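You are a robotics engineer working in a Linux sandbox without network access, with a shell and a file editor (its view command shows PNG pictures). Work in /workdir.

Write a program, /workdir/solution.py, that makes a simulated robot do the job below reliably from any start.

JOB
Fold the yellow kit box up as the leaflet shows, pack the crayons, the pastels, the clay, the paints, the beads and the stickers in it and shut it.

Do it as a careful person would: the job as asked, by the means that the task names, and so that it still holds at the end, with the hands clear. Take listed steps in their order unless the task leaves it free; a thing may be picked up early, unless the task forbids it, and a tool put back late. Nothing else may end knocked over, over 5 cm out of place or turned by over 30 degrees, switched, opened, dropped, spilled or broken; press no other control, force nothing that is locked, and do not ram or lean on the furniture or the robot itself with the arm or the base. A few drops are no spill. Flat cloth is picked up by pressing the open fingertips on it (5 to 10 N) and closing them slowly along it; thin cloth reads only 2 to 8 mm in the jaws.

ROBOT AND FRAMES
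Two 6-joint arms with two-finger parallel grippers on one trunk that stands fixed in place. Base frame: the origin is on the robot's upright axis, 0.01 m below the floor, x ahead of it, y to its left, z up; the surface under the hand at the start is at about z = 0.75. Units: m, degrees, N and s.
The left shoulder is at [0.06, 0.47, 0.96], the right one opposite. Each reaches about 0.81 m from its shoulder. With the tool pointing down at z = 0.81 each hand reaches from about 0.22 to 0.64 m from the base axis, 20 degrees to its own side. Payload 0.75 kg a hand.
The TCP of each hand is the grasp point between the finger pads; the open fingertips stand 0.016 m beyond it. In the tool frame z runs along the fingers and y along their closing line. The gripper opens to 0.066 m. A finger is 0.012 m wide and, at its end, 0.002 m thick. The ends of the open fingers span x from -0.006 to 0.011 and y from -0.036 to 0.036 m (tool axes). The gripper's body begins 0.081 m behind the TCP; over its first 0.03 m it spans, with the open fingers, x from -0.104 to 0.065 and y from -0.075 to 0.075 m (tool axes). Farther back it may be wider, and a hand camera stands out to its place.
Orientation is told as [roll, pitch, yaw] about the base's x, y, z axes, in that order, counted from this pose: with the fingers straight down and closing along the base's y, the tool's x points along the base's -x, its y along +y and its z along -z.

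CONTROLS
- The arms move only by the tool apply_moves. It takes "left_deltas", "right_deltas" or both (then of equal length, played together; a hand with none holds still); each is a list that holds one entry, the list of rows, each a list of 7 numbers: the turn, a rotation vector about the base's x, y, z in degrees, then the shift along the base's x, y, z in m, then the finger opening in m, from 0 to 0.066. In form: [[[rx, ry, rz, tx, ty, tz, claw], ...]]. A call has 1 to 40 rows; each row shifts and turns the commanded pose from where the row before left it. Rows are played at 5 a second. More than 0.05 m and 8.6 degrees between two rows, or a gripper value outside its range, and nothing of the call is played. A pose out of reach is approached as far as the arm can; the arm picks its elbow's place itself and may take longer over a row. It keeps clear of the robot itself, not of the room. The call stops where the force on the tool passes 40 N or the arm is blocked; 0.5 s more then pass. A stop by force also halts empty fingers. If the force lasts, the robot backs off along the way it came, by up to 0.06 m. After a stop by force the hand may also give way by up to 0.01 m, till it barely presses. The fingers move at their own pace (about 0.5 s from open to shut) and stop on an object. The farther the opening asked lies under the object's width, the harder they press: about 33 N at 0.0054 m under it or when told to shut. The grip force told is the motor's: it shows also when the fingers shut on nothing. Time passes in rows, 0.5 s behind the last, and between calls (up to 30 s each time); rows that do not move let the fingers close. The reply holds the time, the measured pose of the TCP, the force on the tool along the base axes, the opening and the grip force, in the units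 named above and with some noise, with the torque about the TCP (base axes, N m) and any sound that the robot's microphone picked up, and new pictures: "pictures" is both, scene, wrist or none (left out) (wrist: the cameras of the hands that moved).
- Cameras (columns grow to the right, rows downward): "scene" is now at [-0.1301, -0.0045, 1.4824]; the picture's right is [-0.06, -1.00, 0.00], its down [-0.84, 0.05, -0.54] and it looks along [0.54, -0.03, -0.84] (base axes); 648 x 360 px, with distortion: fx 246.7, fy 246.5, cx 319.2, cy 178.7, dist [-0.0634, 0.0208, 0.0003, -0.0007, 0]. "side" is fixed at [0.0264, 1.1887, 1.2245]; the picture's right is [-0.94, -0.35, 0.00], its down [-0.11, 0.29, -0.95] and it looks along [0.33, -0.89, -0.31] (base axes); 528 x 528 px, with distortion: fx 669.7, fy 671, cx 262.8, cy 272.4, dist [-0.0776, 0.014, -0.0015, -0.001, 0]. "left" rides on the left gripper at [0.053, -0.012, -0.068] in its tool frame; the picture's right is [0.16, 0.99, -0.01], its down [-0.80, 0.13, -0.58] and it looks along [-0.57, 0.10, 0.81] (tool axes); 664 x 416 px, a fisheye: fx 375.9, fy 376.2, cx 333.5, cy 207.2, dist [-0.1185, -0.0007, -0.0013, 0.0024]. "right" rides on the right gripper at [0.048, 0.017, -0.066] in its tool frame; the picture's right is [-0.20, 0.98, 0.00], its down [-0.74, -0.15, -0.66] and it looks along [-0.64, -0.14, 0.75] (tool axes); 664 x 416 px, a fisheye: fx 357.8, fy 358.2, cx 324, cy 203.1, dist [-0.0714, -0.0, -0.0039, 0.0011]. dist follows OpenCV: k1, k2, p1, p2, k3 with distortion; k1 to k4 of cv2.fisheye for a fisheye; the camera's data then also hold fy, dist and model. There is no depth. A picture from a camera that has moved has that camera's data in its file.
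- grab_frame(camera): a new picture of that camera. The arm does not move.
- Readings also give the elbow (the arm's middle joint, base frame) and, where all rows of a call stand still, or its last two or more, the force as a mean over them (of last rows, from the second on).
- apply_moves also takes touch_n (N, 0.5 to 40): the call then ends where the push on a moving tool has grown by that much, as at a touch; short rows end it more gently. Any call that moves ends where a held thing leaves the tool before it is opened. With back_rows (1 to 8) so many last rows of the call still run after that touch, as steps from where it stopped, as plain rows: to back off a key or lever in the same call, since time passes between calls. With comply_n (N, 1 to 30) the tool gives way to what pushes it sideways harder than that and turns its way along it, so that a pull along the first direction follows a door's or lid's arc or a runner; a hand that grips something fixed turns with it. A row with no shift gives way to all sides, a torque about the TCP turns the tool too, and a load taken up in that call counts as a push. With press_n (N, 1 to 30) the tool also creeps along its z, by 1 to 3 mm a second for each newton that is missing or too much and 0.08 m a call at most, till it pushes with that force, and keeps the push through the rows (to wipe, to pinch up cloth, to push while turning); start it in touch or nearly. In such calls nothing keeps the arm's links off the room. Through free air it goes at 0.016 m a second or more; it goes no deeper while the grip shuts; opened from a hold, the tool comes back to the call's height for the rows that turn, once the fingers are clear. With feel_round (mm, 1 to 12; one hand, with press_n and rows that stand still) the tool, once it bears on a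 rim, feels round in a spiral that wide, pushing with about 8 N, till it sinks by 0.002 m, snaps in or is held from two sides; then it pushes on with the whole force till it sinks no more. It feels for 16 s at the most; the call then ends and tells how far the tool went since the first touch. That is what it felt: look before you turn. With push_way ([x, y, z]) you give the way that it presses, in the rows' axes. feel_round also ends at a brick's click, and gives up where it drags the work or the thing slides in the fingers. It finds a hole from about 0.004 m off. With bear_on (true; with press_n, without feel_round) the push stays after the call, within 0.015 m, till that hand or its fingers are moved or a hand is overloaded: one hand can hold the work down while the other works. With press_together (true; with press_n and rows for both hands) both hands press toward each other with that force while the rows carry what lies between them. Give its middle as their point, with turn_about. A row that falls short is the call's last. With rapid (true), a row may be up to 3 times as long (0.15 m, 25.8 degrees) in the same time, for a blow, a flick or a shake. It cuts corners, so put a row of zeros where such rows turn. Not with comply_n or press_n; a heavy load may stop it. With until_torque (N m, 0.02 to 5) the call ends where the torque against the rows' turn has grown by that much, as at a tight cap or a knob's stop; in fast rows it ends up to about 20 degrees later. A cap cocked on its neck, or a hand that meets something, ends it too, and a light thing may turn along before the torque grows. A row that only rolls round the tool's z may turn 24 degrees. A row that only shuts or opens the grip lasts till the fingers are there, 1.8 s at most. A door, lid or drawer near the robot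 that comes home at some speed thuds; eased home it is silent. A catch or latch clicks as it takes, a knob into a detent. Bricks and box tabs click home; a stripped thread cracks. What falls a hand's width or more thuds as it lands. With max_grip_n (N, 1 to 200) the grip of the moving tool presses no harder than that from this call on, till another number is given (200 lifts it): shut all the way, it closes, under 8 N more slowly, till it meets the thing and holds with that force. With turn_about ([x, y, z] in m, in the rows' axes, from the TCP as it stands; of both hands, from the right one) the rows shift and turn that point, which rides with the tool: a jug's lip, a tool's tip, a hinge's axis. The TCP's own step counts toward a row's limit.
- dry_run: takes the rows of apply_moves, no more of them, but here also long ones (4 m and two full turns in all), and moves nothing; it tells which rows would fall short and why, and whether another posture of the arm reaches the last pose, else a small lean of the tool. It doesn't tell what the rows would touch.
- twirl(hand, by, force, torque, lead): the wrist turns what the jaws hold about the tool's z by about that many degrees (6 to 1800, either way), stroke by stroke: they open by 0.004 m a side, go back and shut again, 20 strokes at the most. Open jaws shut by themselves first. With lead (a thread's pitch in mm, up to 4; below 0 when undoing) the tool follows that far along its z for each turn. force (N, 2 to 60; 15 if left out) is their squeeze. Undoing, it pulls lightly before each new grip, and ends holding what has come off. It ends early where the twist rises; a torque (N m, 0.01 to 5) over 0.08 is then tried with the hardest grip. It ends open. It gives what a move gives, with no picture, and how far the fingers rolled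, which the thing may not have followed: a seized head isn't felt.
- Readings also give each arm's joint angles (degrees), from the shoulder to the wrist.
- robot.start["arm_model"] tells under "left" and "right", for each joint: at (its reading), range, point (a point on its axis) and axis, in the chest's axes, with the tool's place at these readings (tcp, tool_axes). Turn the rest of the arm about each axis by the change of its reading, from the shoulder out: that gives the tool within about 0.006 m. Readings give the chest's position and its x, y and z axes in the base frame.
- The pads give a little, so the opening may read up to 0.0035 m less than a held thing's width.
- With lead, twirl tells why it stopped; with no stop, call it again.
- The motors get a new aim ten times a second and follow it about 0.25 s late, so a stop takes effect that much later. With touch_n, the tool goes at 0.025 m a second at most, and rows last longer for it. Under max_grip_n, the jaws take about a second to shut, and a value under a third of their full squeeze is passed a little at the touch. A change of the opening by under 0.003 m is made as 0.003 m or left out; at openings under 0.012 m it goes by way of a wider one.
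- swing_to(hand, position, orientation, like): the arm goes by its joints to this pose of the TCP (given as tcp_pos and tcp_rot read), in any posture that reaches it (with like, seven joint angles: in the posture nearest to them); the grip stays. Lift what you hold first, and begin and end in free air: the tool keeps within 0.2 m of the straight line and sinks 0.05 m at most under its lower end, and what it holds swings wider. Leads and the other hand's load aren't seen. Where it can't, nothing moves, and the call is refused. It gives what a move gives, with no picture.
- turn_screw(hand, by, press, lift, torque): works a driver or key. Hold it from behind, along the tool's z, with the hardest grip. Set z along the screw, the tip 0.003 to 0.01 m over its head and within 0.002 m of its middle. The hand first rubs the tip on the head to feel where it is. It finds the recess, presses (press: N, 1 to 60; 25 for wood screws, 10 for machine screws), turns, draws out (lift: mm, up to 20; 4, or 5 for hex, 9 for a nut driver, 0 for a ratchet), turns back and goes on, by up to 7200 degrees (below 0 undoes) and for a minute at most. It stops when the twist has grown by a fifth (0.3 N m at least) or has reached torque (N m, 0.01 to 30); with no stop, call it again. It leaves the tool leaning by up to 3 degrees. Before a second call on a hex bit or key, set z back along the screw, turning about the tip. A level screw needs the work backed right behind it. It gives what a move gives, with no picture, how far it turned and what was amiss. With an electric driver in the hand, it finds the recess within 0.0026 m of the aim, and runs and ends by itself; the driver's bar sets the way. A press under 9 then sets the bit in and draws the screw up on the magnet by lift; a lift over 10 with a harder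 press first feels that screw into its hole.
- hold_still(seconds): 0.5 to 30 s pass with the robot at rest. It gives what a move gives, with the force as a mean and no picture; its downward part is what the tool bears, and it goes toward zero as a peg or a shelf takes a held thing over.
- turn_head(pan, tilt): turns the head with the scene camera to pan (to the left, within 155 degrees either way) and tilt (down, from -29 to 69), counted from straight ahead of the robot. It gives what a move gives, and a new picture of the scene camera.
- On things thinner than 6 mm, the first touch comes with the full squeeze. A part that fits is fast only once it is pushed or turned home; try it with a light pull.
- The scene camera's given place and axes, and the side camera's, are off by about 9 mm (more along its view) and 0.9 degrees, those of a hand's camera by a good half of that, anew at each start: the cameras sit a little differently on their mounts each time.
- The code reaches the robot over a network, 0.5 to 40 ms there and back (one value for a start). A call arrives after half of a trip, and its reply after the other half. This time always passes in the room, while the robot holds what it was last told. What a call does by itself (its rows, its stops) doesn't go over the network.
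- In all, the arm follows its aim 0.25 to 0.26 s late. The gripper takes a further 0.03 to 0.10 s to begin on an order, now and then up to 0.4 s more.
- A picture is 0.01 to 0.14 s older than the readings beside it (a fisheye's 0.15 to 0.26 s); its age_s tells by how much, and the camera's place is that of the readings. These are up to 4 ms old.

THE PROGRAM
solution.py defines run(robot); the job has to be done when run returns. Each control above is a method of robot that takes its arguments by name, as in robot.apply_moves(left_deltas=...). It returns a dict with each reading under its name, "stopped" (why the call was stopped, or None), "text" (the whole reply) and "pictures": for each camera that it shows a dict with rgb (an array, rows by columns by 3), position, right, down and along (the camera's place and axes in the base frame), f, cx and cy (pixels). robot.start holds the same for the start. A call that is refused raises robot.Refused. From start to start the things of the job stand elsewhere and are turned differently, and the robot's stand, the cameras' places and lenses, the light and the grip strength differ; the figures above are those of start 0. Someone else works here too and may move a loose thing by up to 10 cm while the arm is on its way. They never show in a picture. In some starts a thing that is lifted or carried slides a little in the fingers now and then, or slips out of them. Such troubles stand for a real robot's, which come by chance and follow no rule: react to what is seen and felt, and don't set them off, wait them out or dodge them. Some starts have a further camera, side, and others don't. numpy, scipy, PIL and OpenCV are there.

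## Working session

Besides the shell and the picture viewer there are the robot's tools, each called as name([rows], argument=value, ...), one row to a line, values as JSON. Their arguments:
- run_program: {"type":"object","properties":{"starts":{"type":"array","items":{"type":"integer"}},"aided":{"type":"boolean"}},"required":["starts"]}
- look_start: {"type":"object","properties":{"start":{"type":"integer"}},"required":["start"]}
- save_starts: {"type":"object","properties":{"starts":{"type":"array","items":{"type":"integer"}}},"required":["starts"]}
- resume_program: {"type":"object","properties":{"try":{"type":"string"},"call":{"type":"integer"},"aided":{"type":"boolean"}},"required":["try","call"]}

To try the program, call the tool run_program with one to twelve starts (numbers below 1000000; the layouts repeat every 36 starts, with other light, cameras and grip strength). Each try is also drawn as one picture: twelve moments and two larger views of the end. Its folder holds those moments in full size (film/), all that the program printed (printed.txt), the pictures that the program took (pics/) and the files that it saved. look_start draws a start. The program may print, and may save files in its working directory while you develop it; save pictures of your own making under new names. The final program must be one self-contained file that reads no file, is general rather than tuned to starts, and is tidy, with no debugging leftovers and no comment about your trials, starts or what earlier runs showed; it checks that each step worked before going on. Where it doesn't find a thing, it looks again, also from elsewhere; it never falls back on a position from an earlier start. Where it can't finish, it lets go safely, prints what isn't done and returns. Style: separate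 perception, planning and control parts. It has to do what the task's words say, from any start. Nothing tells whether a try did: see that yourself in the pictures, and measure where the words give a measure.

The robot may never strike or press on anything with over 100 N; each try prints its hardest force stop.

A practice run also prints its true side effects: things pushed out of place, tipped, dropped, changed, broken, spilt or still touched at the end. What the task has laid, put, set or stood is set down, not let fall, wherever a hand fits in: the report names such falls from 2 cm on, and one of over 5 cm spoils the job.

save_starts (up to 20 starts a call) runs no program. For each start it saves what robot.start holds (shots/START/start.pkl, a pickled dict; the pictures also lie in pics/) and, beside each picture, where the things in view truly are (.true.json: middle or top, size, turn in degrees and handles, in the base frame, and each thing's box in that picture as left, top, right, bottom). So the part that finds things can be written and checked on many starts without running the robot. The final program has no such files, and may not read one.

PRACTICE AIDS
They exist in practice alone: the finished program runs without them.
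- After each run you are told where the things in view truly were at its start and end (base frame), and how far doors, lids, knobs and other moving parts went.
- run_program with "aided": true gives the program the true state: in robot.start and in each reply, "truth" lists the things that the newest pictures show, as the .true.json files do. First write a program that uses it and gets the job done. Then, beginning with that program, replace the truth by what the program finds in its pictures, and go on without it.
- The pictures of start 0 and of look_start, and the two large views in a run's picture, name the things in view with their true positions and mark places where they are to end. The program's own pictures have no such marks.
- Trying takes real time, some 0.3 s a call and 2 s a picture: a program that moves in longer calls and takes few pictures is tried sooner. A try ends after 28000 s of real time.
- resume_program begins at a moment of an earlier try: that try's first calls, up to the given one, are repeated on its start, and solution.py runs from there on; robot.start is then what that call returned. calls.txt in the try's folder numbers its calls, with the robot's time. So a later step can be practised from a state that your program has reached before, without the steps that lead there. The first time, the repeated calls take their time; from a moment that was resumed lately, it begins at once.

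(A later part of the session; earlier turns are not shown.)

```bash
cd /workdir && cat src/57_steps.py src/30_box.py
```

```text
# ======================================================================================
# Planning: the steps, and where the box has to stand for them
# ======================================================================================
LEANS = (-40, -30, -20, -10, 0, 10, 20, 30, 40)
HOLD_SPOTS = {"floor": (-0.06, -0.02, 0.02, 0.06), "middle": (0, 0.02, 0.04), "front": (-0.04, -0.01), "back": (0.06, 0.17),
              "lid": (0.17, 0.2, 0.26)}
# Two rows with room for the fingers between the packs, and for the lid's wings and flap around them.
SLOTS = {"crayons": (-0.047, -0.026), "clay": (0.009, -0.031), "paints": (0.056, -0.038),
         "beads": (-0.054, 0.053), "stickers": (-0.003, 0.052), "pastels": (0.052, 0.04)}
PACKING_ROOM = np.array([(-0.082, -0.078, -WALL), (0.082, 0.087, WALL)])
BESIDE_PACKS = ["floor", "back wall", "lid", "left side", "right side"]
LID_HELD = {"back wall": 90, "lid": 68}
HIDING_PLACES = np.array([(-0.12, 0, 0), (-0.12, 0.25, 0), (0, 0.35, 0)])  # behind the box, as the head sees it
MIDDLE = np.array([0.38, 0.03])  # where both hands reach the box well
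HANDY = 0.42  # the distance from its shoulder at which a hand takes things best
EASY = 3.0  # a cost at which moving the box is not worth while
# `spots` are where the other hand may hold the box. `outcome` holds the angles that a step leaves behind;
# it has worked if the first of them have come up to those in `least`.
Step = namedtuple("Step", "hands make choices touched spots outcome least")


def family(name):
    """A panel, its parent and all that hangs on it."""
    members = [name]
    for child in HINGES:
        if PANELS[child].parent in members:
            members.append(child)
    return members + [PANELS[name].parent]


def side_step(side):
    name = side + " side"
    choices = dict(along=(-0.07, -0.04, -0.01, 0.01, 0.04, 0.07), lean=LEANS, flip=FLIPS, last_tilt=(0, 20))
    return Step(HANDS, partial(flap_folding, name=name, bend=148 * DEG, press=7), choices, family(name), ["floor"],
                {name: 86, side + " front ear": -11, side + " back ear": -15}, 74)


def ear_step(name, bend):
    hand, spots = ("left", ["back"]) if "front" in name else ("right", ["front", "wall"])
    choices = dict(lean=(0, 10, 20, 30), bearing=range(-80, 81, 20), flip=FLIPS)
    touched = family(name) + ["floor", "front wall", "wall top", "inner wall", "back wall", "lid"]
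    return Step([hand], partial(ear_folding, name=name, bend=bend * DEG), choices, touched, spots, {name: 0.58 * bend}, 55)


def lid_part_step(name, bend, press, least):
    along = (-0.05, -0.025, 0, 0.025, 0.05) if name == "lid flap" else (-0.025, 0, 0.025, 0.05)
    choices = dict(along=along, lean=LEANS, flip=FLIPS, last_tilt=(-20, 0, 20))
    return Step(["right"], partial(flap_folding, name=name, bend=bend * DEG, press=press), choices, family("lid"), ["lid"],
                {name: 0.6 * bend}, least)


RAISE_FRONT = Step(["left"], front_raising, dict(along=(-0.025, 0, 0.025), lean=LEANS, flip=FLIPS),
                   family("front wall"), ["middle"], {"front wall": 37, "wall top": 54, "inner wall": 3}, (22, 40))
LOCK_FRONT = Step(["left"], front_locking, dict(lean=LEANS, flip=FLIPS),
                  family("front wall") + ["left front ear", "right front ear"], ["floor"],
                  {"front wall": 90, "wall top": 80, "inner wall": 100, "left side": 89, "right side": 89,
                   "left front ear": 90, "right front ear": 90}, 80)
LIFT_LID = Step(["right"], lid_lifting,
                dict(name=("left lid wing", "right lid wing"), along=(0, 0.025), pitch=(5, 15, 25, 35), flip=FLIPS),
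                ["lid", "left lid wing", "right lid wing"], ["wall"], {"back wall": 16}, 10)
SWING_LID = Step(["right"], lid_swinging, dict(along=(-0.02, 0, 0.02), lean=LEANS, flip=FLIPS, tilt=(38, 45)),
                 NAMES, ["wall"], {"lid": 93, "back wall": 88}, 0)
TUCK_FLAP = Step(["left"], flap_tucking, dict(lean=LEANS, flip=FLIPS), NAMES, ["back wall"], SWING_LID.outcome, 0)
STAND_BACK = Step(["right"], backing, dict(name=["back wall"], lean=(42, 52), spin=FLIPS), NAMES, ["front wall"], SWING_LID.outcome, 0)
PRESS_LID = Step(HANDS, lid_pressing, dict(lean=(10, 25, 40), bearing=(-30, 0, 30), spin=(0, 180)), NAMES, [None], SWING_LID.outcome, 0)
FOLDING = [[side_step(side) for side in HANDS],
           [ear_step(side + " front ear", 140) for side in HANDS],
           [RAISE_FRONT],
           [LOCK_FRONT],
           [ear_step(side + " back ear", 150) for side in HANDS],
           [lid_part_step(side + " lid wing", 162, 3, 89) for side in HANDS] + [lid_part_step("lid flap", 88, 0, 40)]]


def holds(world, hand, spot, name):
    """The ways to hold the box at a spot while the named panel is folded."""
    if spot is None:
        return Options(world, hand, staying, dict(q=[PARKED[hand]]))
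    if spot in ("back wall", "front wall"):
        return Options(world, hand, backing, dict(name=[spot], lean=(30, 40, 50), spin=FLIPS), NAMES)
    if spot == "wall":
        return Options(world, hand, wall_holding, dict(along=(0.03, 0.04, 0.05), lean=(30, 38, 46), flip=FLIPS),
                       family("front wall") + ["right front ear"])
    flat = [name for name, frame in panel_frames(world.angles).items() if frame[2, 2] > 0.99]
    across = [x for x in (-0.04, 0.0, 0.04) if x * cross(Z, PANELS[name].axis)[0] <= 0]
    choices = dict(x=across, y=HOLD_SPOTS[spot], lean=(15, 28, 38), bearing=(-50, -25, 0, 25, 50), spin=(0, 180))
    return Options(world, hand, holding, choices, flat)


def first_eye(world, plan):
    return plan.stroke["approach"][0].tip @ inverse(TIP) @ world.mounts[plan.hand]


def plan_survey(world, cameras, changes, busy):
    """Lookouts for the hands from which their cameras tell most about the box. `busy` holds the joints of a hand that stays."""
    rivals, choices = rival_states(world, changes), []
    for hand, places in (("left", (-0.19, -0.1, -0.01)), ("right", (0.11, 0.22, 0.33))):
        lookouts = Options(world, hand, surveying, dict(x=(-0.04, 0.04, 0.12), y=places, lean=(22, 34),
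                                                        bearing=range(-60, 61, 30), spin=(0, 180)), margin=0.02)
        stay = Options(world, hand, staying, dict(q=[busy.get(hand, PARKED[hand])]), NAMES, -1).plans()
        choices.append([(plan, np.zeros(len(rivals) - 1)) for plan in stay]
                       + [(plan, telling_pixels(cameras[hand], first_eye(world, plan), world, rivals))
                          for plan in (() if hand in busy else lookouts.plans())])

    def cost(pair):
        (first, some), (second, more) = pair
        return first.cost + second.cost - np.log(5 + some + more).sum() - np.log((50 + some.sum()) * (50 + more.sum()))

    for (first, _), (second, _) in sorted(itertools.product(*choices), key=cost):
        if sphere_gap(first.spheres, second.spheres) > 0.025:
            return [plan for plan in (first, second) if plan.make.func is surveying]
    return []


def plan_views(world, point):
    """Easy ways for either hand to look steeply down at a point, each from another direction."""
    def direction(plan):
        return unit(first_eye(world, plan)[:3, 3] - point)

    choices = dict(target=[transform(inverse(world.box), point)], distance=(0.2, 0.25), lean=(10, 25, 40, 55),
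                   bearing=(-60, -30, 0, 30, 60), spin=(0, 180))
    plans = [plan._replace(cost=plan.cost + 10 * (1 - direction(plan)[2]))
             for hand in HANDS for plan in Options(world, hand, viewing, choices, margin=0.015).plans()]
    while plans:
        best = cheapest(plans)
        yield best
        plans = [plan for plan in plans if direction(plan) @ direction(best) < np.cos(18 * DEG)]


def slots(world, name):
    """A pack in its place in the box, either way round."""
    size = world.things.get(name, PACKS[name]).size
    return [Solid(world.box @ level_pose(*SLOTS[name], CARD + size[2] / 2, turn), size) for turn in (-np.pi / 2, np.pi / 2)]


def nearer_hand(place):
    return HANDS[int(place[1, 3] < 0)]


def packing_step(world, name):
    def make(world, hand, way, lean):
        return handling(world, hand, slots(world, name)[way], lean, 1)

    hands = [nearer_hand(world.things[name].pose)] if name in world.things else HANDS
    return Step(hands, make, dict(way=(0, 1), lean=(-24, -12, 0, 12, 24)), BESIDE_PACKS, [None], {}, 0)


def is_packed(world, name, pack, neatly):
    """Whether a pack lies in the box clear of the lid's wings and flap and, if `neatly`, also of the other packs' places."""
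    points = transform(inverse(world.box), corners(pack))
    inside = np.all((PACKING_ROOM[0] < points) & (points < PACKING_ROOM[1]))
    return inside and (not neatly or cdist(corners(pack), corners(slots(world, name)[0]._replace(size=pack.size))).min(1).max() < 0.012)


def is_free(world, name, spot):
    """Whether a pack has room to lie at a spot of the table."""
    room = Room(world)
    gaps = solid_gaps(np.array([[[*spot.pose[:3, 3], np.hypot(*spot.size[:2]) / 2]]]), room.frames({}), room.halves)
    return gaps[0, [each != name for each in room.names]].min() > 0.008 and within(world.table_outline, spot.pose[:3, 3], 0.05)


def nearer_spots(world, name):
    """A pack at free places on the table where it is easier to take, its length toward the nearer shoulder."""
    pack = world.things[name]
    shoulder = world.kinematics[nearer_hand(pack.pose)].shoulder
    spots = [pack._replace(pose=level_pose(*shoulder[:2] + distance * polar(bearing), world.table + pack.size[2] / 2, bearing))
             for bearing in np.arange(-40, 41, 10) * DEG for distance in HANDY + np.linspace(-0.09, 0.09, 4)]
    return [spot for spot in spots if is_free(world, name, spot)]


def is_short(take, put):
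    """Whether a pack is moved so little that it need not be lifted over anything."""
    distance, angle = separation(take.stroke["set"][0].tip, put.stroke["set"][0].tip)
    return float(distance < 0.022 and angle < 20 * DEG)


def plan_transfer(world, name, goals):
    """The easiest way to take a pack and, with the same grasp, to set it down at one of the goals."""
    grasps, teams = dict(lean=(-36, -24, -12, 0, 12, 24, 36), flip=FLIPS), [NO_TEAM]
    touched = [name, *BESIDE_PACKS]
    for hand in HANDS:
        for take in Options(world, hand, handling, dict(pack=[world.things[name]], **grasps), touched).plans()[:8]:
            grasp = {key: [take.make.keywords[key]] for key in grasps}
            teams += [Team(take.cost + put.cost - is_short(take, put), None, take, put)
                      for put in Options(world, hand, handling, dict(pack=goals, **grasp), touched).plans()]
    return cheapest(teams)


def plan_rake(world, name):
    """The stroke that slides a pack which cannot be taken to a free spot at a handy distance, or None."""
    pack, plans = world.things[name], []
    for hand, heading in itertools.product(HANDS, range(0, 360, 20)):
        spot = pack._replace(pose=pose((*RAKE * polar(heading * DEG), 0)) @ pack.pose)
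        before, after = (abs(np.linalg.norm(each.pose[:2, 3] - world.kinematics[hand].shoulder[:2]) - HANDY) for each in (pack, spot))
        if after < max(before - 0.03, 0.12) and is_free(world, name, spot):
            choices = dict(pack=[pack], heading=[heading], lean=range(-22, 56, 11), flip=FLIPS)
            plans += [plan._replace(cost=plan.cost + 30 * after) for plan in Options(world, hand, raking, choices, [name]).plans()]
    return cheapest(plans)


def pairings(world, steps):
    """The options of the working and of the holding hand for each of some steps of one kind."""
    workers = [(step, Options(world, hand, step.make, step.choices, step.touched)) for step in steps for hand in step.hands]
    return [(step, working, holds(world, other(working.hand), spot, next(iter(step.outcome), None)))
            for step, working in workers for spot in step.spots]


def placements(world):
    """Motions that slide the box to another place on the table without touching the leaflet or the robot, and their costs."""
    room, box = Room(world), world.box
    names, frames, halves = (each[len(PANELS):] for each in (room.names, room.frames({}), room.halves))
    packs = np.array([name in PACKS for name in names])
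    rim = transform(inverse(box), world.edge_points()[::6])
    for dx, dy, turn in itertools.product(np.linspace(-0.125, 0.125, 11), np.linspace(-0.2, 0.2, 11), np.linspace(-40, 40, 9)):
        goal = pose(box[:3, 3] + (dx, dy, 0), rotation(Z * turn * DEG) @ box[:3, :3])
        if goal[0, 0] < -0.7 and within(world.table_outline, transform(goal, PANELS["floor"].outline), -0.01).all():
            sweep = np.array([transform(blend(box, goal, share), rim) for share in np.linspace(0, 1, 7)])
            gaps = solid_gaps(np.pad(sweep, ((0, 0), (0, 0), (0, 1))), frames, halves).min(2)
            if np.all(gaps[:, ~packs] > np.minimum(gaps[0, ~packs] - MM, 0.012)):
                travel = np.linalg.norm(sweep[-1] - sweep[0], axis=1).max()
                straying = np.diff(np.linalg.norm([box[:2, 3] - MIDDLE, goal[:2, 3] - MIDDLE], axis=1))[0]
                crowding = np.diff(shortfall(gaps[[0, -1]][:, packs], 0.035, 0).sum(1))[0]
                yield travel * (4 + 25 * np.mean(gaps[1:, packs] < 0.005, 0).sum()) + 3 * straying + crowding, goal @ inverse(box)


def plan_drag(world, motion):
    standing = [name for name in ("left side", "right side") if world.angles[name] > 65 * DEG]
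    if not standing or lid_turn(world) > LID_OVER:
        return None
    choices = dict(name=standing, along=(-0.05, 0, 0.05), lean=(-35, -18, 0, 18, 35), flip=FLIPS)
    plans = [plan for hand in HANDS for plan in Options(world, hand, partial(dragging, motion=motion), choices, NAMES + list(PACKS)).plans()]
    return cheapest(plans)


def better_placement(world, groups, least):
    """The drag to a place of the box at which groups of pairings cost less than `least`, the drag included, or None."""
    def reach_cost(motion):
        return sum(min(sum(options.reach(motion)[1].min(initial=np.inf) for options in pair) for _, *pair in pairs) for pairs in groups)

    best = None
    places = sorted(((cost + reach_cost(motion), cost, motion) for cost, motion in placements(world)), key=lambda entry: entry[0])
    for tried, (bound, cost, motion) in enumerate(places):
        if bound + 0.02 * tried >= least:
            break
        cost += sum(best_team(world, pairs, motion).cost for pairs in groups)
        drag = cost < least and plan_drag(world, motion)
        if drag and cost + 0.3 * drag.cost < least:
            best, least = drag, cost + 0.3 * drag.cost
    return best


def plan_slide(world, merit):
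    """The drag that does most for `merit`, a length that depends on the box's motion, or None."""
    places = sorted(((cost - 40 * merit(motion), motion) for cost, motion in placements(world)
                     if merit(motion) > merit(UNMOVED) + 0.01), key=lambda entry: entry[0])
    return next(filter(None, (plan_drag(world, motion) for _, motion in places[:40])), None)


def plan_room(world, points):
    """The drag that takes the box away from some points, or None."""
    rim = world.edge_points()[::3]
    return plan_slide(world, lambda motion: min(cdist(transform(motion, rim), points).min(), RAKE + 0.03))


def plan_return(world):
    """The drag that brings the box back toward the middle if it is far from there, or None."""
    return plan_slide(world, lambda motion: -max(np.linalg.norm((motion @ world.box)[:2, 3] - MIDDLE), 0.08))


# ======================================================================================
# Model of the box: origin under the middle of its floor, x to its right side, y to its back
# ======================================================================================
CARD = 0.003
HALF_WIDTH, HALF_DEPTH, WALL, LID = 0.0965, 0.0915, 0.05, 0.1746
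EAR_CREASE = 0.0883
Panel = namedtuple("Panel", "parent pivot axis outline creases")


def make_panels():
    """The blank's panels as they lie flat. `creases` numbers the outline's edges that are not cut."""
    def symmetric(half):
        return half + [(-x, y) for x, y in half[::-1]]

    panels = {
        "floor": Panel(None, (0, 0), X, symmetric([(0.0965, -0.0915), (0.0965, 0.0915)]), (0, 1, 2, 3)),
        "front wall": Panel("floor", (0, -0.0915), -X, symmetric([(0.097, -0.1415), (0.097, -0.0915)]), (1, 3)),
        "wall top": Panel("front wall", (0, -0.1415), -X, symmetric([(0.094, -0.1485), (0.094, -0.1415)]), (1, 3)),
        "inner wall": Panel("wall top", (0, -0.1485), -X, symmetric(
            [(0.036, -0.195), (0.038, -0.1975), (0.068, -0.1975), (0.07, -0.195), (0.0905, -0.195),
             (0.0935, -0.1485)]), (5,)),
        "back wall": Panel("floor", (0, 0.0915), X, symmetric([(0.097, 0.0915), (0.097, 0.1417)]), (1, 3)),
        "lid": Panel("back wall", (0, 0.1417), X, symmetric([(0.094, 0.1417), (0.094, 0.3148)]), (0, 1, 2, 3)),
        "lid flap": Panel("lid", (0, 0.3148), X, symmetric([(0.09, 0.3148), (0.0785, 0.357)]), (3,)),
    }
    sided = {
        "side": Panel("floor", (0.0965, 0), -Y, [(0.0965, -0.0883), (0.1465, -0.0883), (0.1465, 0.0883),
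                                                 (0.0965, 0.0883)], (0, 2, 3)),
        "front ear": Panel("side", (0.122, -0.0883), -X, [(0.1, -0.0883), (0.1, -0.1465), (0.135, -0.1465),
                                                          (0.1447, -0.127), (0.1447, -0.0883)], (4,)),
        "back ear": Panel("side", (0.122, 0.0883), X, [(0.145, 0.0883), (0.145, 0.125), (0.135, 0.1445),
                                                       (0.1, 0.1445), (0.1, 0.0883)], (4,)),
        "lid wing": Panel("lid", (0.092, 0.228), -Y, [(0.094, 0.147), (0.108, 0.153), (0.122, 0.168),
                                                      (0.1365, 0.193), (0.1367, 0.291), (0.094, 0.3088)], (5,)),
    }
    for side, sign in (("right", 1), ("left", -1)):
        for name, panel in sided.items():
            panels[f"{side} {name}"] = Panel(
                f"{side} side" if panel.parent == "side" else panel.parent, (sign * panel.pivot[0], panel.pivot[1]),
                panel.axis * [1, sign, 1], [(sign * x, y) for x, y in panel.outline], panel.creases)
    return {name: panel._replace(pivot=np.array([*panel.pivot, CARD / 2]),
                                 outline=np.array([[x, y, CARD / 2] for x, y in panel.outline]))
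            for name, panel in panels.items()}


PANELS = make_panels()
NAMES = list(PANELS)
HINGES = NAMES[1:]
FLAT_SOLIDS = {name: Solid(pose((panel.outline.min(0) + panel.outline.max(0)) / 2), np.ptp(panel.outline, axis=0) + CARD * Z)
               for name, panel in PANELS.items()}


def panel_frames(angles):
    """For each panel, the pose that carries it from the flat blank to its folded place."""
    frames = {"floor": np.eye(4)}
    for name in HINGES:
        panel = PANELS[name]
        frames[name] = frames[panel.parent] @ turn_about(panel.pivot, panel.axis, angles.get(name, 0.0))
    return frames


def sample_edges(step=0.004):
    """Points along the panels' edges: place, outward direction, the panel's number and whether the edge is cut."""
    samples = []
    for number, panel in enumerate(PANELS.values()):
        for edge, (start, end) in enumerate(zip(panel.outline, np.roll(panel.outline, -1, 0))):
            length = np.linalg.norm(end - start)
            outward = cross(unit(end - start), Z)
            outward *= np.sign(outward @ (start - panel.outline.mean(0)))
            if length >= 0.008:
                samples += [(start + unit(end - start) * along, outward, number, edge not in panel.creases)
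                            for along in np.linspace(0.003, length - 0.003, max(1, int(length / step)))]
    return [np.array(column) for column in zip(*samples)]


EDGE_POINTS, EDGE_OUTWARDS, EDGE_OWNERS, EDGE_CUT = sample_edges()
SLIT = (np.abs(np.abs(EDGE_POINTS[:, 0]) - 0.0985) < 0.002) & (np.abs(EDGE_POINTS[:, 1]) < 0.146)
BLANK_RIM = EDGE_CUT & ~SLIT
```

```bash
cd /workdir && cat src/55_strokes.py
```

```text
# ======================================================================================
# Planning: the strokes. Angles that are chosen among are in degrees.
# ======================================================================================
CREASE_TORQUE = (0, 14, 28, 70), (0.1, 1.2, 1.3, 0.75)  # degrees of bend, N m for each metre of crease
HOLD_FORCE = -17 * Z
EAR_FORCE, FLAP_FORCE = 0.7, 3.0
HOVER, LANDING, CARRYING, RAKE = 0.075, 0.003, 0.08, 0.09
AJAR = 0.004
PRY_TILT = 11
LID_UP, LID_OVER = 80, 125  # degrees of turn from which on the lid stands, and is over the box
FLIPS = (1, -1)


def tool_axes(pointing, closing):
    along = unit(pointing)
    across = unit(closing - along * (along @ closing))
    return np.stack([cross(across, along), across, along], 1)


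def leaning(world, hand, point, lean, bearing, spin=0):
    """Tool axes in the box's frame, leaning toward the hand's shoulder or `bearing` degrees off that way."""
    home = transform(inverse(world.box), world.kinematics[hand].shoulder) - point
    toward = rotation(Z * bearing * DEG) @ unit(home * [1, 1, 0])
    axes = tool_axes(-Z * np.cos(lean * DEG) - toward * np.sin(lean * DEG), cross(toward, Z))
    return axes @ rotation(Z * spin * DEG)


def tip_lift(axes):
    """How far the middle of a leaning fingertip is above its lowest corner."""
    return 0.0049 * abs(axes[2, 0])


def waypoint(world, point, axes, width, pace=MEDIUM, force=np.zeros(3), lever=0.0, angles=None, heading=None):
    """A waypoint from a pose and a force in the box's frame; the force acts `lever` along the closing line."""
    box = world.box
    tip, force = box @ pose(point, axes), box[:3, :3] @ force
    return Waypoint(tip, width, pace, np.r_[force, cross(lever * tip[:3, 1], force)], angles, heading)


def viewing(world, hand, target, distance, lean, bearing, spin):
    """The hand's camera looks past the fingers at a point."""
    axes = leaning(world, hand, target, lean, bearing, spin)
    eye = pose(axes=axes) @ inverse(TIP) @ world.mounts[hand]
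    return {"approach": [waypoint(world, target - transform(eye, distance * unit((0, -0.15, 1))), axes, OPEN, FAST)]}


def surveying(world, hand, x, y, lean, bearing, spin):
    """The hand's camera looks down on the box, past the shut fingers."""
    axes = leaning(world, hand, (x, y, 0), lean, bearing, spin)
    eye = pose(axes=axes) @ inverse(TIP) @ world.mounts[hand]
    return eye[2, 2] < -0.95 and {"approach": [waypoint(world, (x, y, 0.3) - eye[:3, 3], axes, AJAR, FAST)]}


def holding(world, hand, x, y, lean, bearing, spin):
    """Both fingertips press the flat card onto the table."""
    axes = leaning(world, hand, (x, y, 0), lean, bearing, spin)
    pressing = waypoint(world, (x, y, CARD + tip_lift(axes)), axes, OPEN, SLOW, HOLD_FORCE)
    return {"approach": [raised(pressing, HOVER), raised(pressing, 0.008)],
            "land": [pressing._replace(load=0.4 * pressing.load)],
            "hold": [pressing],
            "leave": [raised(pressing, 0), raised(pressing, HOVER)]}


class Crease:
    """Places the open hand across a level crease. Points are (outward, up) from the crease."""

    def __init__(self, world, name, along, lean, flip):
        panel = PANELS[name]
        self.world, self.axis, self.outward, self.flip = world, panel.axis, cross(Z, panel.axis), flip
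        self.origin = panel.pivot + along * np.abs(panel.axis)
        self.upright = tool_axes(-Z * np.cos(lean * DEG) - np.abs(panel.axis) * np.sin(lean * DEG), flip * self.outward)

    def vector(self, pair):
        return pair[0] * self.outward + pair[1] * Z

    def edge(self, name):
        """How far outward a flat panel ends."""
        outline = PANELS[name].outline - self.origin
        corners = np.c_[outline @ self.axis, outline @ self.outward]
        return max(a[1] + (b[1] - a[1]) * a[0] / (a[0] - b[0])
                   for a, b in zip(corners, np.roll(corners, -1, 0)) if a[0] * b[0] <= 0 and a[0] != b[0])

    def place(self, finger, point, tilt, width=OPEN, bearer=0, **more):
        """The tip of the outer (+1) or inner (-1) finger at a point, the hand tilted outward."""
        axes = rotation(-self.axis * tilt * DEG) @ self.upright
        middle = self.origin + self.vector(point) - finger * self.flip * axes[:, 1] * width / 2
        return waypoint(self.world, middle + tip_lift(axes) * Z, axes, width, lever=bearer * self.flip * width / 2, **more)

    def push(self, edge, direction, tilt, force=0.0, squeeze=0.0, gap=0.0, overlap=0.011, **more):
        """The outer finger behind a panel that ends at `edge` and runs at the angle `direction`.

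        `force` acts across the panel and `squeeze` along it.
        """
        face, normal = max(direction, (84.5 - tilt) * DEG), polar(direction + np.pi / 2)
        point = edge - CARD / 2 * normal - overlap * polar(face) - gap * polar(face + np.pi / 2)
        point[1] = max(point[1], -MM)
        return self.place(1, point, tilt, bearer=1, force=self.vector(force * normal - squeeze * polar(direction)), **more)

    def prying(self, length, jog, lift):
        """The outer finger slides along the table to a cut edge and jogs it up, to get farther under it each time."""
        def at(gap, height, down, push, **more):
            return self.place(1, (length + gap, height - MM), PRY_TILT, bearer=1, pace=SLOW, force=self.vector((-push, -down)), **more)

        heading = self.world.box[:3, :3] @ self.vector((-0.4, 1))
        return {"approach": [raised(at(0.007, 0, 0, 0), height) for height in (HOVER, 0.008)],
                "land": [at(0.007, 0, 5, 0)],
                "hop": [at(0.007, 0.001, 0, 0), at(0.0035, 0.001, 0, 0)],
                "wedge": [at(0.0035, 0, 0, 0), at(0.0035, 0, 4, 0), at(0.002, 0, 4, 3)]
                + [at(0, 0, down, 6, heading=heading) for down in np.linspace(4, 1, 9)],
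                "jog": [at(0, jog, -0.5, 6, heading=heading)],
                "back": [at(0, jog, 0, 1.5), at(0.007, jog, 0, 0), at(0.007, jog, 0, 0), at(0.007, 0.001, 0, 0)],
                "retreat": [at(0.009, lift, 0, 0), at(0.009, lift, 0, 0), at(0.009, 0.002, 0, 0)]}


def crease_length(name):
    return np.ptp(PANELS[name].outline @ PANELS[name].axis)


def steps(start, end, size):
    return np.linspace(start, end, max(2, int(np.ceil(abs(end - start) / size)) + 1))


def flap_folding(world, hand, name, bend, press, along, lean, flip, last_tilt):
    """Pries a flap off the table if it is flat, and folds it over to the angle `bend`.

    While the flap is low, the finger slants so much that the edge cannot slide off it.
    """
    crease = Crease(world, name, along, lean, flip)
    length, start = crease.edge(name), max(world.angles[name], 0)

    def at(angle, loaded=False, press=0.0, gap=0.0):
        turned = (angle - start) / DEG
        force = loaded * np.interp(turned, *CREASE_TORQUE) * crease_length(name) / length
        squeeze = loaded * np.interp(angle / DEG, (22, 68), (7, 0))
        tilt = np.interp(angle / DEG, (0, 8, 20, 40, 120), (PRY_TILT + 4, 22, 22, PRY_TILT, last_tilt))
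        overlap = min(length * np.sin(start) + np.interp(turned, (30, 70), (0.0015, 0.011)), 0.011)
        return crease.push(length * polar(angle), angle, tilt, force + press, squeeze, gap, overlap,
                           pace=SLOW if turned < 40 else MEDIUM, angles={name: angle})

    lift, rest = [at(start + angle * DEG, True) for angle in (0, 7, 14, 21, 28, 35)], 0.55 * bend
    if start < 15 * DEG:
        stroke = {**crease.prying(length, 3.5 * MM, 0.024), "loosen": lift, "lift": lift}
    else:
        stroke = {"approach": [raised(at(start, gap=0.008), 0.05), at(start, gap=0.008)], "lift": lift}
    stroke["fold"] = [at(angle, True) for angle in steps(start + 44 * DEG, bend, 11 * DEG)] + [at(bend, True, press)]
    stroke["unload"] = [at(angle) for angle in steps(bend, rest, 20 * DEG)] + [at(rest, gap=0.006)]
    stroke["leave"] = [raised(stroke["unload"][-1], 0.04)]
    return stroke


def shifted(start, shift):
    return start._replace(tip=pose(shift) @ start.tip)


def raised(start, height):
    return shifted(start, height * Z)._replace(pace=FAST, load=NO_LOAD)


def ear_folding(world, hand, name, bend, lean, bearing, flip):
    """One finger sweeps an ear inward to the angle `bend`.

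    It pushes low, so as not to tip the side wall, and far from the crease, so that the angle comes out right.
    """
    panel, width = PANELS[name], 0.04
    aim = np.sign(panel.pivot) * (0.108, EAR_CREASE + 0.046, 0)
    pointing = leaning(world, hand, panel.pivot, lean, bearing)[:, 2]
    sound = []

    def at(angle, push=0.0, gap=0.0):
        frame, facing = (panel_frames({**world.angles, name: each})[name] for each in (angle, np.clip(angle, 0, 80 * DEG)))
        axes = tool_axes(pointing, -flip * facing[:3, 2])
        finger = aim + (FINGER_EDGES * [1, flip, 1]) @ axes.T @ frame[:3, :3]
        _, along, depths = finger[within(panel.outline, finger)].T
        sound.append(np.cos(angle) * (depths.max() - depths[:4].max()) < 3 * MM
                     and np.all(depths[np.abs(along) < EAR_CREASE + 0.02] < depths.max() - 2 * MM))
        point = transform(frame, aim - (depths.max() + gap) * Z) - flip * axes[:, 1] * width / 2
        return waypoint(world, point, axes, width, force=push * frame[:3, 2], angles={name: angle})

    start, rest = world.angles[name], 0.55 * bend
    stroke = {"approach": [raised(at(start, gap=0.022), 0.06), at(start, gap=0.02)],
              "fold": [at(angle, EAR_FORCE) for angle in steps(start, bend, 15 * DEG)],
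              "unload": [at(angle) for angle in steps(bend, rest, 20 * DEG)] + [at(rest, gap=0.008)],
              "leave": [raised(at(rest, gap=0.008), 0.06)]}
    return all(sound) and stroke


def dragging(world, hand, motion, name, along, lean, flip):
    """Takes a standing side wall between the fingers and slides the box by `motion`."""
    angle = world.angles[name]
    around = Crease(world, name, along, lean, flip).place(0, 0.03 * polar(angle), 90 - angle / DEG, 0.045)
    shares = (blend(world.box, motion @ world.box, share) @ inverse(world.box) for share in np.linspace(0, 1, 6))
    way = [around._replace(tip=pose(MM * Z) @ share @ around.tip, width=0) for share in shares]
    return {"approach": [raised(around, 0.05), around], "grip": way[:1], "drag": way[1:],
            "release": [way[-1]._replace(width=0.03)], "leave": [raised(way[-1]._replace(width=0.03), 0.05)]}


def front_chain(wall, curl):
    """With the front wall at one angle and the two creases above it sharing another: angles, edge, direction."""
    top = min(curl, np.pi / 2)
    edge = WALL * polar(wall) + 0.007 * polar(wall + top) + 0.0465 * polar(wall + curl)
    return {"front wall": wall, "wall top": top, "inner wall": curl - top}, edge, wall + curl


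def front_raising(world, hand, along, lean, flip):
    """Pries up the end of the front flaps, nips the crease at the front wall's top and pulls that wall up by the inner one.

    That crease has to be the first of the two up there to give, or the tabs will not reach their slots.
    """
    crease = Crease(world, "front wall", along, lean, flip)
    first_wall, first_curl = world.angles["front wall"] / DEG, (world.angles["wall top"] + world.angles["inner wall"]) / DEG

    def lifting(wall, curl, force=0.0, gap=0.0):
        angles, edge, direction = front_chain(wall * DEG, curl * DEG)
        squeeze = np.interp(wall + curl, (18, 50), (4.5, 0)) if force else 0
        return crease.push(edge, direction, PRY_TILT, force, squeeze, gap,
                           np.interp(wall + curl + 3 * (first_wall + first_curl), (30, 90), (0.003, 0.02)),
                           pace=SLOW if force else MEDIUM, width=np.interp(wall + curl, (45, 70), (OPEN, 0.034)), angles=angles)

    def nipping(wall, direction, share=1.0):
        angles, edge, _ = front_chain(wall * DEG, (direction - wall) * DEG)
        point = 0.032 * polar(wall * DEG) + CARD / 2 * polar((wall + 90) * DEG)
        force = 9 * polar((wall - 90) * DEG) + 3.5 * polar((direction + 90) * DEG)
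        return crease.place(-1, point, 82 - direction, (edge - point) @ polar((direction - 87.6) * DEG) + CARD / 2,
                            pace=SLOW if share else MEDIUM, force=crease.vector(share * force), angles=angles)

    def pulling(wall, direction, force=0.0, width=0.0):
        return crease.place(0, WALL * polar(wall * DEG) + 0.015 * polar(direction * DEG), 90 - direction, width, pace=SLOW if force else MEDIUM,
                            force=crease.vector(force * polar(direction * DEG)), angles=front_chain(wall * DEG, (direction - wall) * DEG)[0])

    if first_wall + first_curl < 10:
        stroke = crease.prying(crease.edge("inner wall"), 0.01, 0.036)
    else:
        near = lifting(first_wall, first_curl, gap=0.015) if first_curl < 42 else pulling(first_wall, first_wall + first_curl, width=0.036)
        stroke = {"approach": [raised(near, 0.055), near]}
    if first_curl < 42:
        states = ((0, 0, 0.2), (3, 3, 0.5), (7, 7, 1.1), (12, 11, 2), (18, 13, 2.3), (30, 12, 2), (42, 10, 2), (54, 8, 1.7), (65, 8, 1.5))
        top = max(65 - first_curl, first_wall)
        stroke["lift"] = [lifting(min(first_wall + wall, top), first_curl + curl, force) for wall, curl, force in states]
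        stroke["nip"] = [nipping(top - 3, top + first_curl + 5, 0),
                         *(nipping(*state) for state in np.linspace((top - 12, top + first_curl + 12), (6, 105), 5))]
    gripped = (4, 100) if "nip" in stroke else (first_wall, first_wall + first_curl)
    stroke["grip"] = [pulling(*gripped)]
    stroke["fold"] = [pulling(*state, 4) for state in np.linspace(gripped, (58, 113), 6)[1:]]
    stroke["unload"] = [pulling(48, 103), pulling(36, 92)] + [pulling(36, 92, width=0.036)] * 3
    stroke["leave"] = [raised(stroke["unload"][-1], 0.055)]
    return stroke


def front_locking(world, hand, lean, flip):
    """The outer finger stands the front wall up and the inner one rolls the inner wall down over the ears.

    Its tabs scrape on the floor, so the hand rocks while it squeezes; that lifts them over to their slots.
    """
    crease = Crease(world, "front wall", 0, lean, flip)

    def standing(wall, force=0.0, gap=0.0):
        normal = polar(wall + np.pi / 2)
        return crease.place(1, np.interp(wall / DEG, (35, 70), (0.042, 0.037)) * polar(wall) - CARD / 2 * normal + (gap, 0), np.interp(wall / DEG, (50, 90), (50, 67)),
                            force=crease.vector(force * normal), angles=front_chain(wall, 58 * DEG)[0])

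    def rolling(curl):
        angles, edge, direction = front_chain(np.pi / 2, curl * DEG)
        point = edge - np.interp(curl, (66, 96), (0.013, 0.008)) * polar(direction) - CARD / 2 * polar(direction + np.pi / 2)
        across, up = CARD / 2 - point[0], point[1] - np.interp(curl, (36, 80, 128), (0.037, 0.032, 0.016))
        return crease.place(-1, point, np.arctan2(up, across) / DEG, np.hypot(across, up), pace=SLOW, angles=angles,
                            force=crease.vector((np.interp(curl, (90, 130), (-2, 0)), np.interp(curl, (40, 80, 100, 128, 145), (0, -2, -8, -6, -3)))))

    def astride(outward, up, width, down=0, tilt=0, pace=MEDIUM):
        return crease.place(0, (outward, up), tilt, width, pace=pace, force=-down * Z, angles=front_chain(np.pi / 2, np.pi)[0])

    start, middle = world.angles["front wall"], -0.0035
    return {"approach": [raised(standing(start, gap=0.018), 0.03), standing(start, gap=0.018)],
            "stand": [standing(wall, 2) for wall in steps(start, np.pi / 2, 12 * DEG)],
            "roll": [rolling(curl) for curl in (36, 36, 52, 66)],
            "bend": [rolling(curl) for curl in (80, 96, 104, 112, 128)],
            "close": [rolling(145), astride(-0.0125, 0.007, 0.028, 4, pace=SLOW)],
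            "squeeze": [astride(-0.008, 0.007, 0)],
            "rock": [astride(-0.005, 0.008, 0, tilt=15, pace=SLOW)] * 5 + [astride(middle, 0.008, 0)],
            "regrip": [astride(middle, 0.008, 0.014)] * 3 + [astride(middle, 0.017, width) for width in (0.014, 0.014, 0)],
            "drag": [astride(middle, 0.014, 0, 7), astride(middle, 0.012, 0, 14)],
            "home": [astride(middle, 0.009, 0, 18)],
            "reopen": [astride(middle, 0.01, 0), astride(middle, 0.01, 0.024), astride(middle, 0.014, 0.024)],
            "leave": [astride(middle, 0.018, 0.04), raised(astride(middle, 0.018, 0.04), 0.06)]}


def handling(world, hand, pack, lean, flip):
    """The fingers take a pack across its width, or set it down and let go of it.

    They hold it as low as they can, so that it has room to slide.
    """
    _, width, height = pack.size
    axes, bottom = pack.pose[:3, :3] @ rotation(Y * lean * DEG) @ tool_axes(-Z, flip * Y), pack.pose[:3, 3] - height / 2 * Z
    wide = min(width + (0.012 if bottom[2] > world.table + CARD / 2 else 0.018), OPEN)
    touching = Waypoint(pose(bottom + tip_lift(axes) * Z, axes), wide, SLOW, np.r_[-3 * Z, 0, 0, 0])
    around = Waypoint(pose(MM * Z) @ touching.tip, wide)
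    gripping, released = around._replace(width=0), around._replace(width=min(width + 0.007, OPEN))
    return {"approach": [raised(around, CARRYING), raised(around, height + 0.01)],
            "reach": [shifted(around, 0.006 * Z)], "touch": [touching], "grip": [around, gripping],
            "lift": [shifted(gripping, 0.02 * Z), raised(gripping, CARRYING)],
            "lower": [shifted(gripping, 0.03 * Z)], "sink": [shifted(gripping, 0.009 * Z)],
            "set": [gripping._replace(pace=SLOW, load=touching.load)],
            "release": [gripping, released], "leave": [shifted(released, 0.025 * Z), raised(released, CARRYING)]}


def raking(world, hand, pack, heading, lean, flip):
    """The fingertips press on a pack and slide it over the table."""
    turn = rotation(Z * heading * DEG)

    def at(share, pull=0.0):
        axes = turn @ rotation(Y * lean * (1 - share / 2) * DEG) @ tool_axes(-Z, flip * Y)
        point = pack.pose[:3, 3] + turn @ (share * RAKE, 0, pack.size[2] / 2 + tip_lift(axes))
        return Waypoint(pose(point, axes), 0.014, SLOW, np.r_[turn @ (pull, 0, -6), 0, 0, 0])

    return {"approach": [raised(at(0), 0.06), raised(at(0), 0.012)], "set": [at(0)],
            "rake": [at(0.1, 3), at(0.9, 3), at(1)], "leave": [raised(at(1), 0), raised(at(1), 0.06)]}


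def staying(world, hand, q):
    return {"approach": [Waypoint(world.tip(hand, q), OPEN)]}


def wall_holding(world, hand, along, lean, flip):
    """Grips the locked front wall from aside and bears down on it; gets away from under the raised lid."""
    crease, lid_up = Crease(world, "front wall", along, lean, flip), {"back wall": np.pi / 2, "lid": 22 * DEG, "lid flap": 80 * DEG}
    around, above, away = (crease.place(0, point, tilt, 0.036, angles=lid_up)
                           for point, tilt in (((-0.0035, 0.03), 0), ((-0.0035, 0.064), 16), ((0.08, 0.08), 16)))
    gripping = around._replace(width=0)
    return {"approach": [raised(above, 0.02), around], "grip": [gripping],
            "hold": [gripping._replace(load=np.r_[-10 * Z, 0, 0, 0])],
            "leave": [gripping, around, above, away]}


def lid_lifting(world, hand, name, along, pitch, flip):
    """Takes a wing and swings lid and back wall up together, far enough for a finger to get behind them."""
    wing, start = world.angles[name], world.angles["back wall"]
    flat = Crease(world, name, along, pitch, flip).place(0, 0.024 * polar(wing), 90 - wing / DEG, 0.036)

    def at(angle, width, force=0.0):
        frame = world.box @ panel_frames({**world.angles, "back wall": angle})["lid"]
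        return Waypoint(frame @ inverse(world.box) @ flat.tip, width, MEDIUM, np.r_[force * frame[:3, 2], 0, 0, 0], {"back wall": angle})

    bend = 55 * DEG
    rest = 0.56 * bend
    return {"approach": [raised(at(start, 0.036), 0.05), at(start, 0.036)], "grip": [at(start, 0)],
            "fold": [at(angle, 0, 1.3) for angle in steps(start, bend, 10 * DEG)[1:]],
            "unload": [at(angle, 0) for angle in steps(bend, rest, 10 * DEG)],
            "leave": [at(rest, 0.036)] * 3 + [raised(at(rest, 0.036), 0.06)]}


def lid_turn(world):
    """Degrees by which the lid has come round; 180 when it is shut."""
    return (world.angles["back wall"] + world.angles["lid"]) / DEG


def lid_chain(wall, turn):
    """With the back wall and the lid at these angles to the table: the creases' angles and the lid's far edge."""
    return {"back wall": wall * DEG, "lid": (turn - wall) * DEG}, WALL * polar(wall * DEG) + LID * polar(turn * DEG)


def lid_swinging(world, hand, along, lean, flip, tilt):
    """One finger gets behind the raised lid and swings it up with the back wall. Then the other one
    comes down on the flap, so that the push goes straight down and the box needs no holding."""
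    crease = Crease(world, "back wall", along, lean, flip)
    first_wall, flap = max(world.angles["back wall"] / DEG, 12), world.angles["lid flap"]
    start = first_wall + world.angles["lid"] / DEG

    def at(turn, force=0.0, gap=0.0, short=0.0, width=OPEN):
        angles, ridge = lid_chain(min(first_wall + max((turn - start) / 2, turn - start - 10), 89), turn)
        return crease.push(ridge, turn * DEG, np.interp(turn, (60, 116, 134, 155), (50, tilt, tilt - 18, 42)),
                           force, np.interp(turn, (98, 116, 125, 155), (0, 2.5, 2, 0.5)), gap,
                           np.interp(turn, (30, 70, 100, 134, 155), (0.023, 0.033, 0.02, 0.02, 0.085)) - short, width=width, angles=angles)

    outside, astride = at(start, gap=0.02, short=0.043), 0.02 * np.sin(flap) / np.sin(flap + (tilt - 64) * DEG)
    return {"approach": [raised(outside, 0.02), outside, at(start, gap=0.02)],
            "fold": [at(turn, 1.3) for turn in steps(start, 116, 9)],
            "straddle": [at(116, 1.3, width=astride)],
            "lower": [at(turn, 1.3, width=width) for turn, width in ((125, astride), (134, astride), (145, 0.02), (155, 0.012))],
            "leave": [raised(at(155, width=0.012), 0.03)]}


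def flap_tucking(world, hand, lean, flip):
    """The outer finger lowers the lid while the inner one holds the flap back till it is behind the front wall.

    The flap then springs against that wall, which keeps the box shut.
    """
    crease = Crease(world, "back wall", 0, lean, flip)

    def at(turn, flap, reach, push=0.0, press=0.6, width=None, tilt=None, pace=SLOW):
        angles, ridge = lid_chain(89, turn)
        on_lid = ridge - 0.022 * polar(turn * DEG) + CARD / 2 * polar((turn - 90) * DEG)
        span = on_lid - ridge - reach * polar((turn + flap) * DEG)
        return crease.place(1, on_lid, tilt or min(-np.arctan2(*span[::-1]) / DEG, -6), width or np.linalg.norm(span), pace=pace,
                            force=crease.vector((push, -press)), angles={**angles, "lid flap": flap * DEG})

    start = min(lid_turn(world), 163) if lid_turn(world) > LID_OVER else 158
    first, aloft = at(start - 3, 55, 0.034), dict(width=0.05, tilt=14)
    return {"approach": [raised(first, 0.04), raised(first, 0.012)],
            "meet": [at(turn, 60, 0.032) for turn in steps(start, max(start, 155), 8)],
            "hold": [at(max(start, 158), 110, 0.028, FLAP_FORCE), at(166, 108, 0.028, FLAP_FORCE), at(171, 100, 0.02, FLAP_FORCE)],
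            "unload": [at(171, 98, 0.02, FLAP_FORCE / 2)] + [at(171, 98, 0.02)] * 2,
            "open": [at(171, 95, 0, width=0.05, tilt=-20, pace=MEDIUM), at(173, 95, 0, pace=MEDIUM, **aloft)],
            "press": [at(180, 90, 0, press=2, **aloft)],
            "leave": [at(180, 90, 0, press=0, **aloft), raised(at(180, 90, 0, **aloft), 0.07)]}


def lid_pressing(world, hand, lean, bearing, spin):
    """The fingertips press the lid down once its flap is tucked in."""
    point = np.array([0, -0.05, WALL + CARD])
    pressing = waypoint(world, point, leaning(world, hand, point, lean, bearing, spin), 0.02, SLOW, -2 * Z)
    return {"approach": [raised(pressing, 0.08), raised(pressing, 0.055)], "press": [pressing],
            "leave": [raised(pressing, 0), raised(pressing, 0.07)]}


def backing(world, hand, name, lean, spin):
    """Both fingertips stand outside the back or the front wall and take the push from the box's other end."""
    crease = Crease(world, name, 0, 0, 1)
    axes = tool_axes(-crease.vector(polar((90 - lean) * DEG)), spin * X)
    first, lid = (world.angles["back wall"] / DEG, world.angles["lid"] / DEG) if lid_turn(world) > LID_UP else (89, 69)

    def at(gap, push=0.0, wall=89):
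        point = 0.035 * polar(min(wall if name == "back wall" else 89, 89) * DEG) + (0.005 + gap, 0)
        return waypoint(world, crease.origin + crease.vector(point), axes, OPEN, SLOW, -push * crease.outward,
                        angles=lid_chain(wall, wall + lid)[0])

    return {"approach": [raised(at(0.025, wall=first), 0.04), at(0.022, wall=first)], "meet": [at(0, wall=first)],
            "stand": [at(0, FLAP_FORCE, wall) for wall in np.linspace(first, 89, 4)], "ease": [at(0, FLAP_FORCE / 2)],
            "hold": [at(0, FLAP_FORCE)] * 3, "unload": [at(0, FLAP_FORCE / 3), at(0), at(0.002)],
            "leave": [at(0.02), raised(at(0.04), 0.05)]}
```

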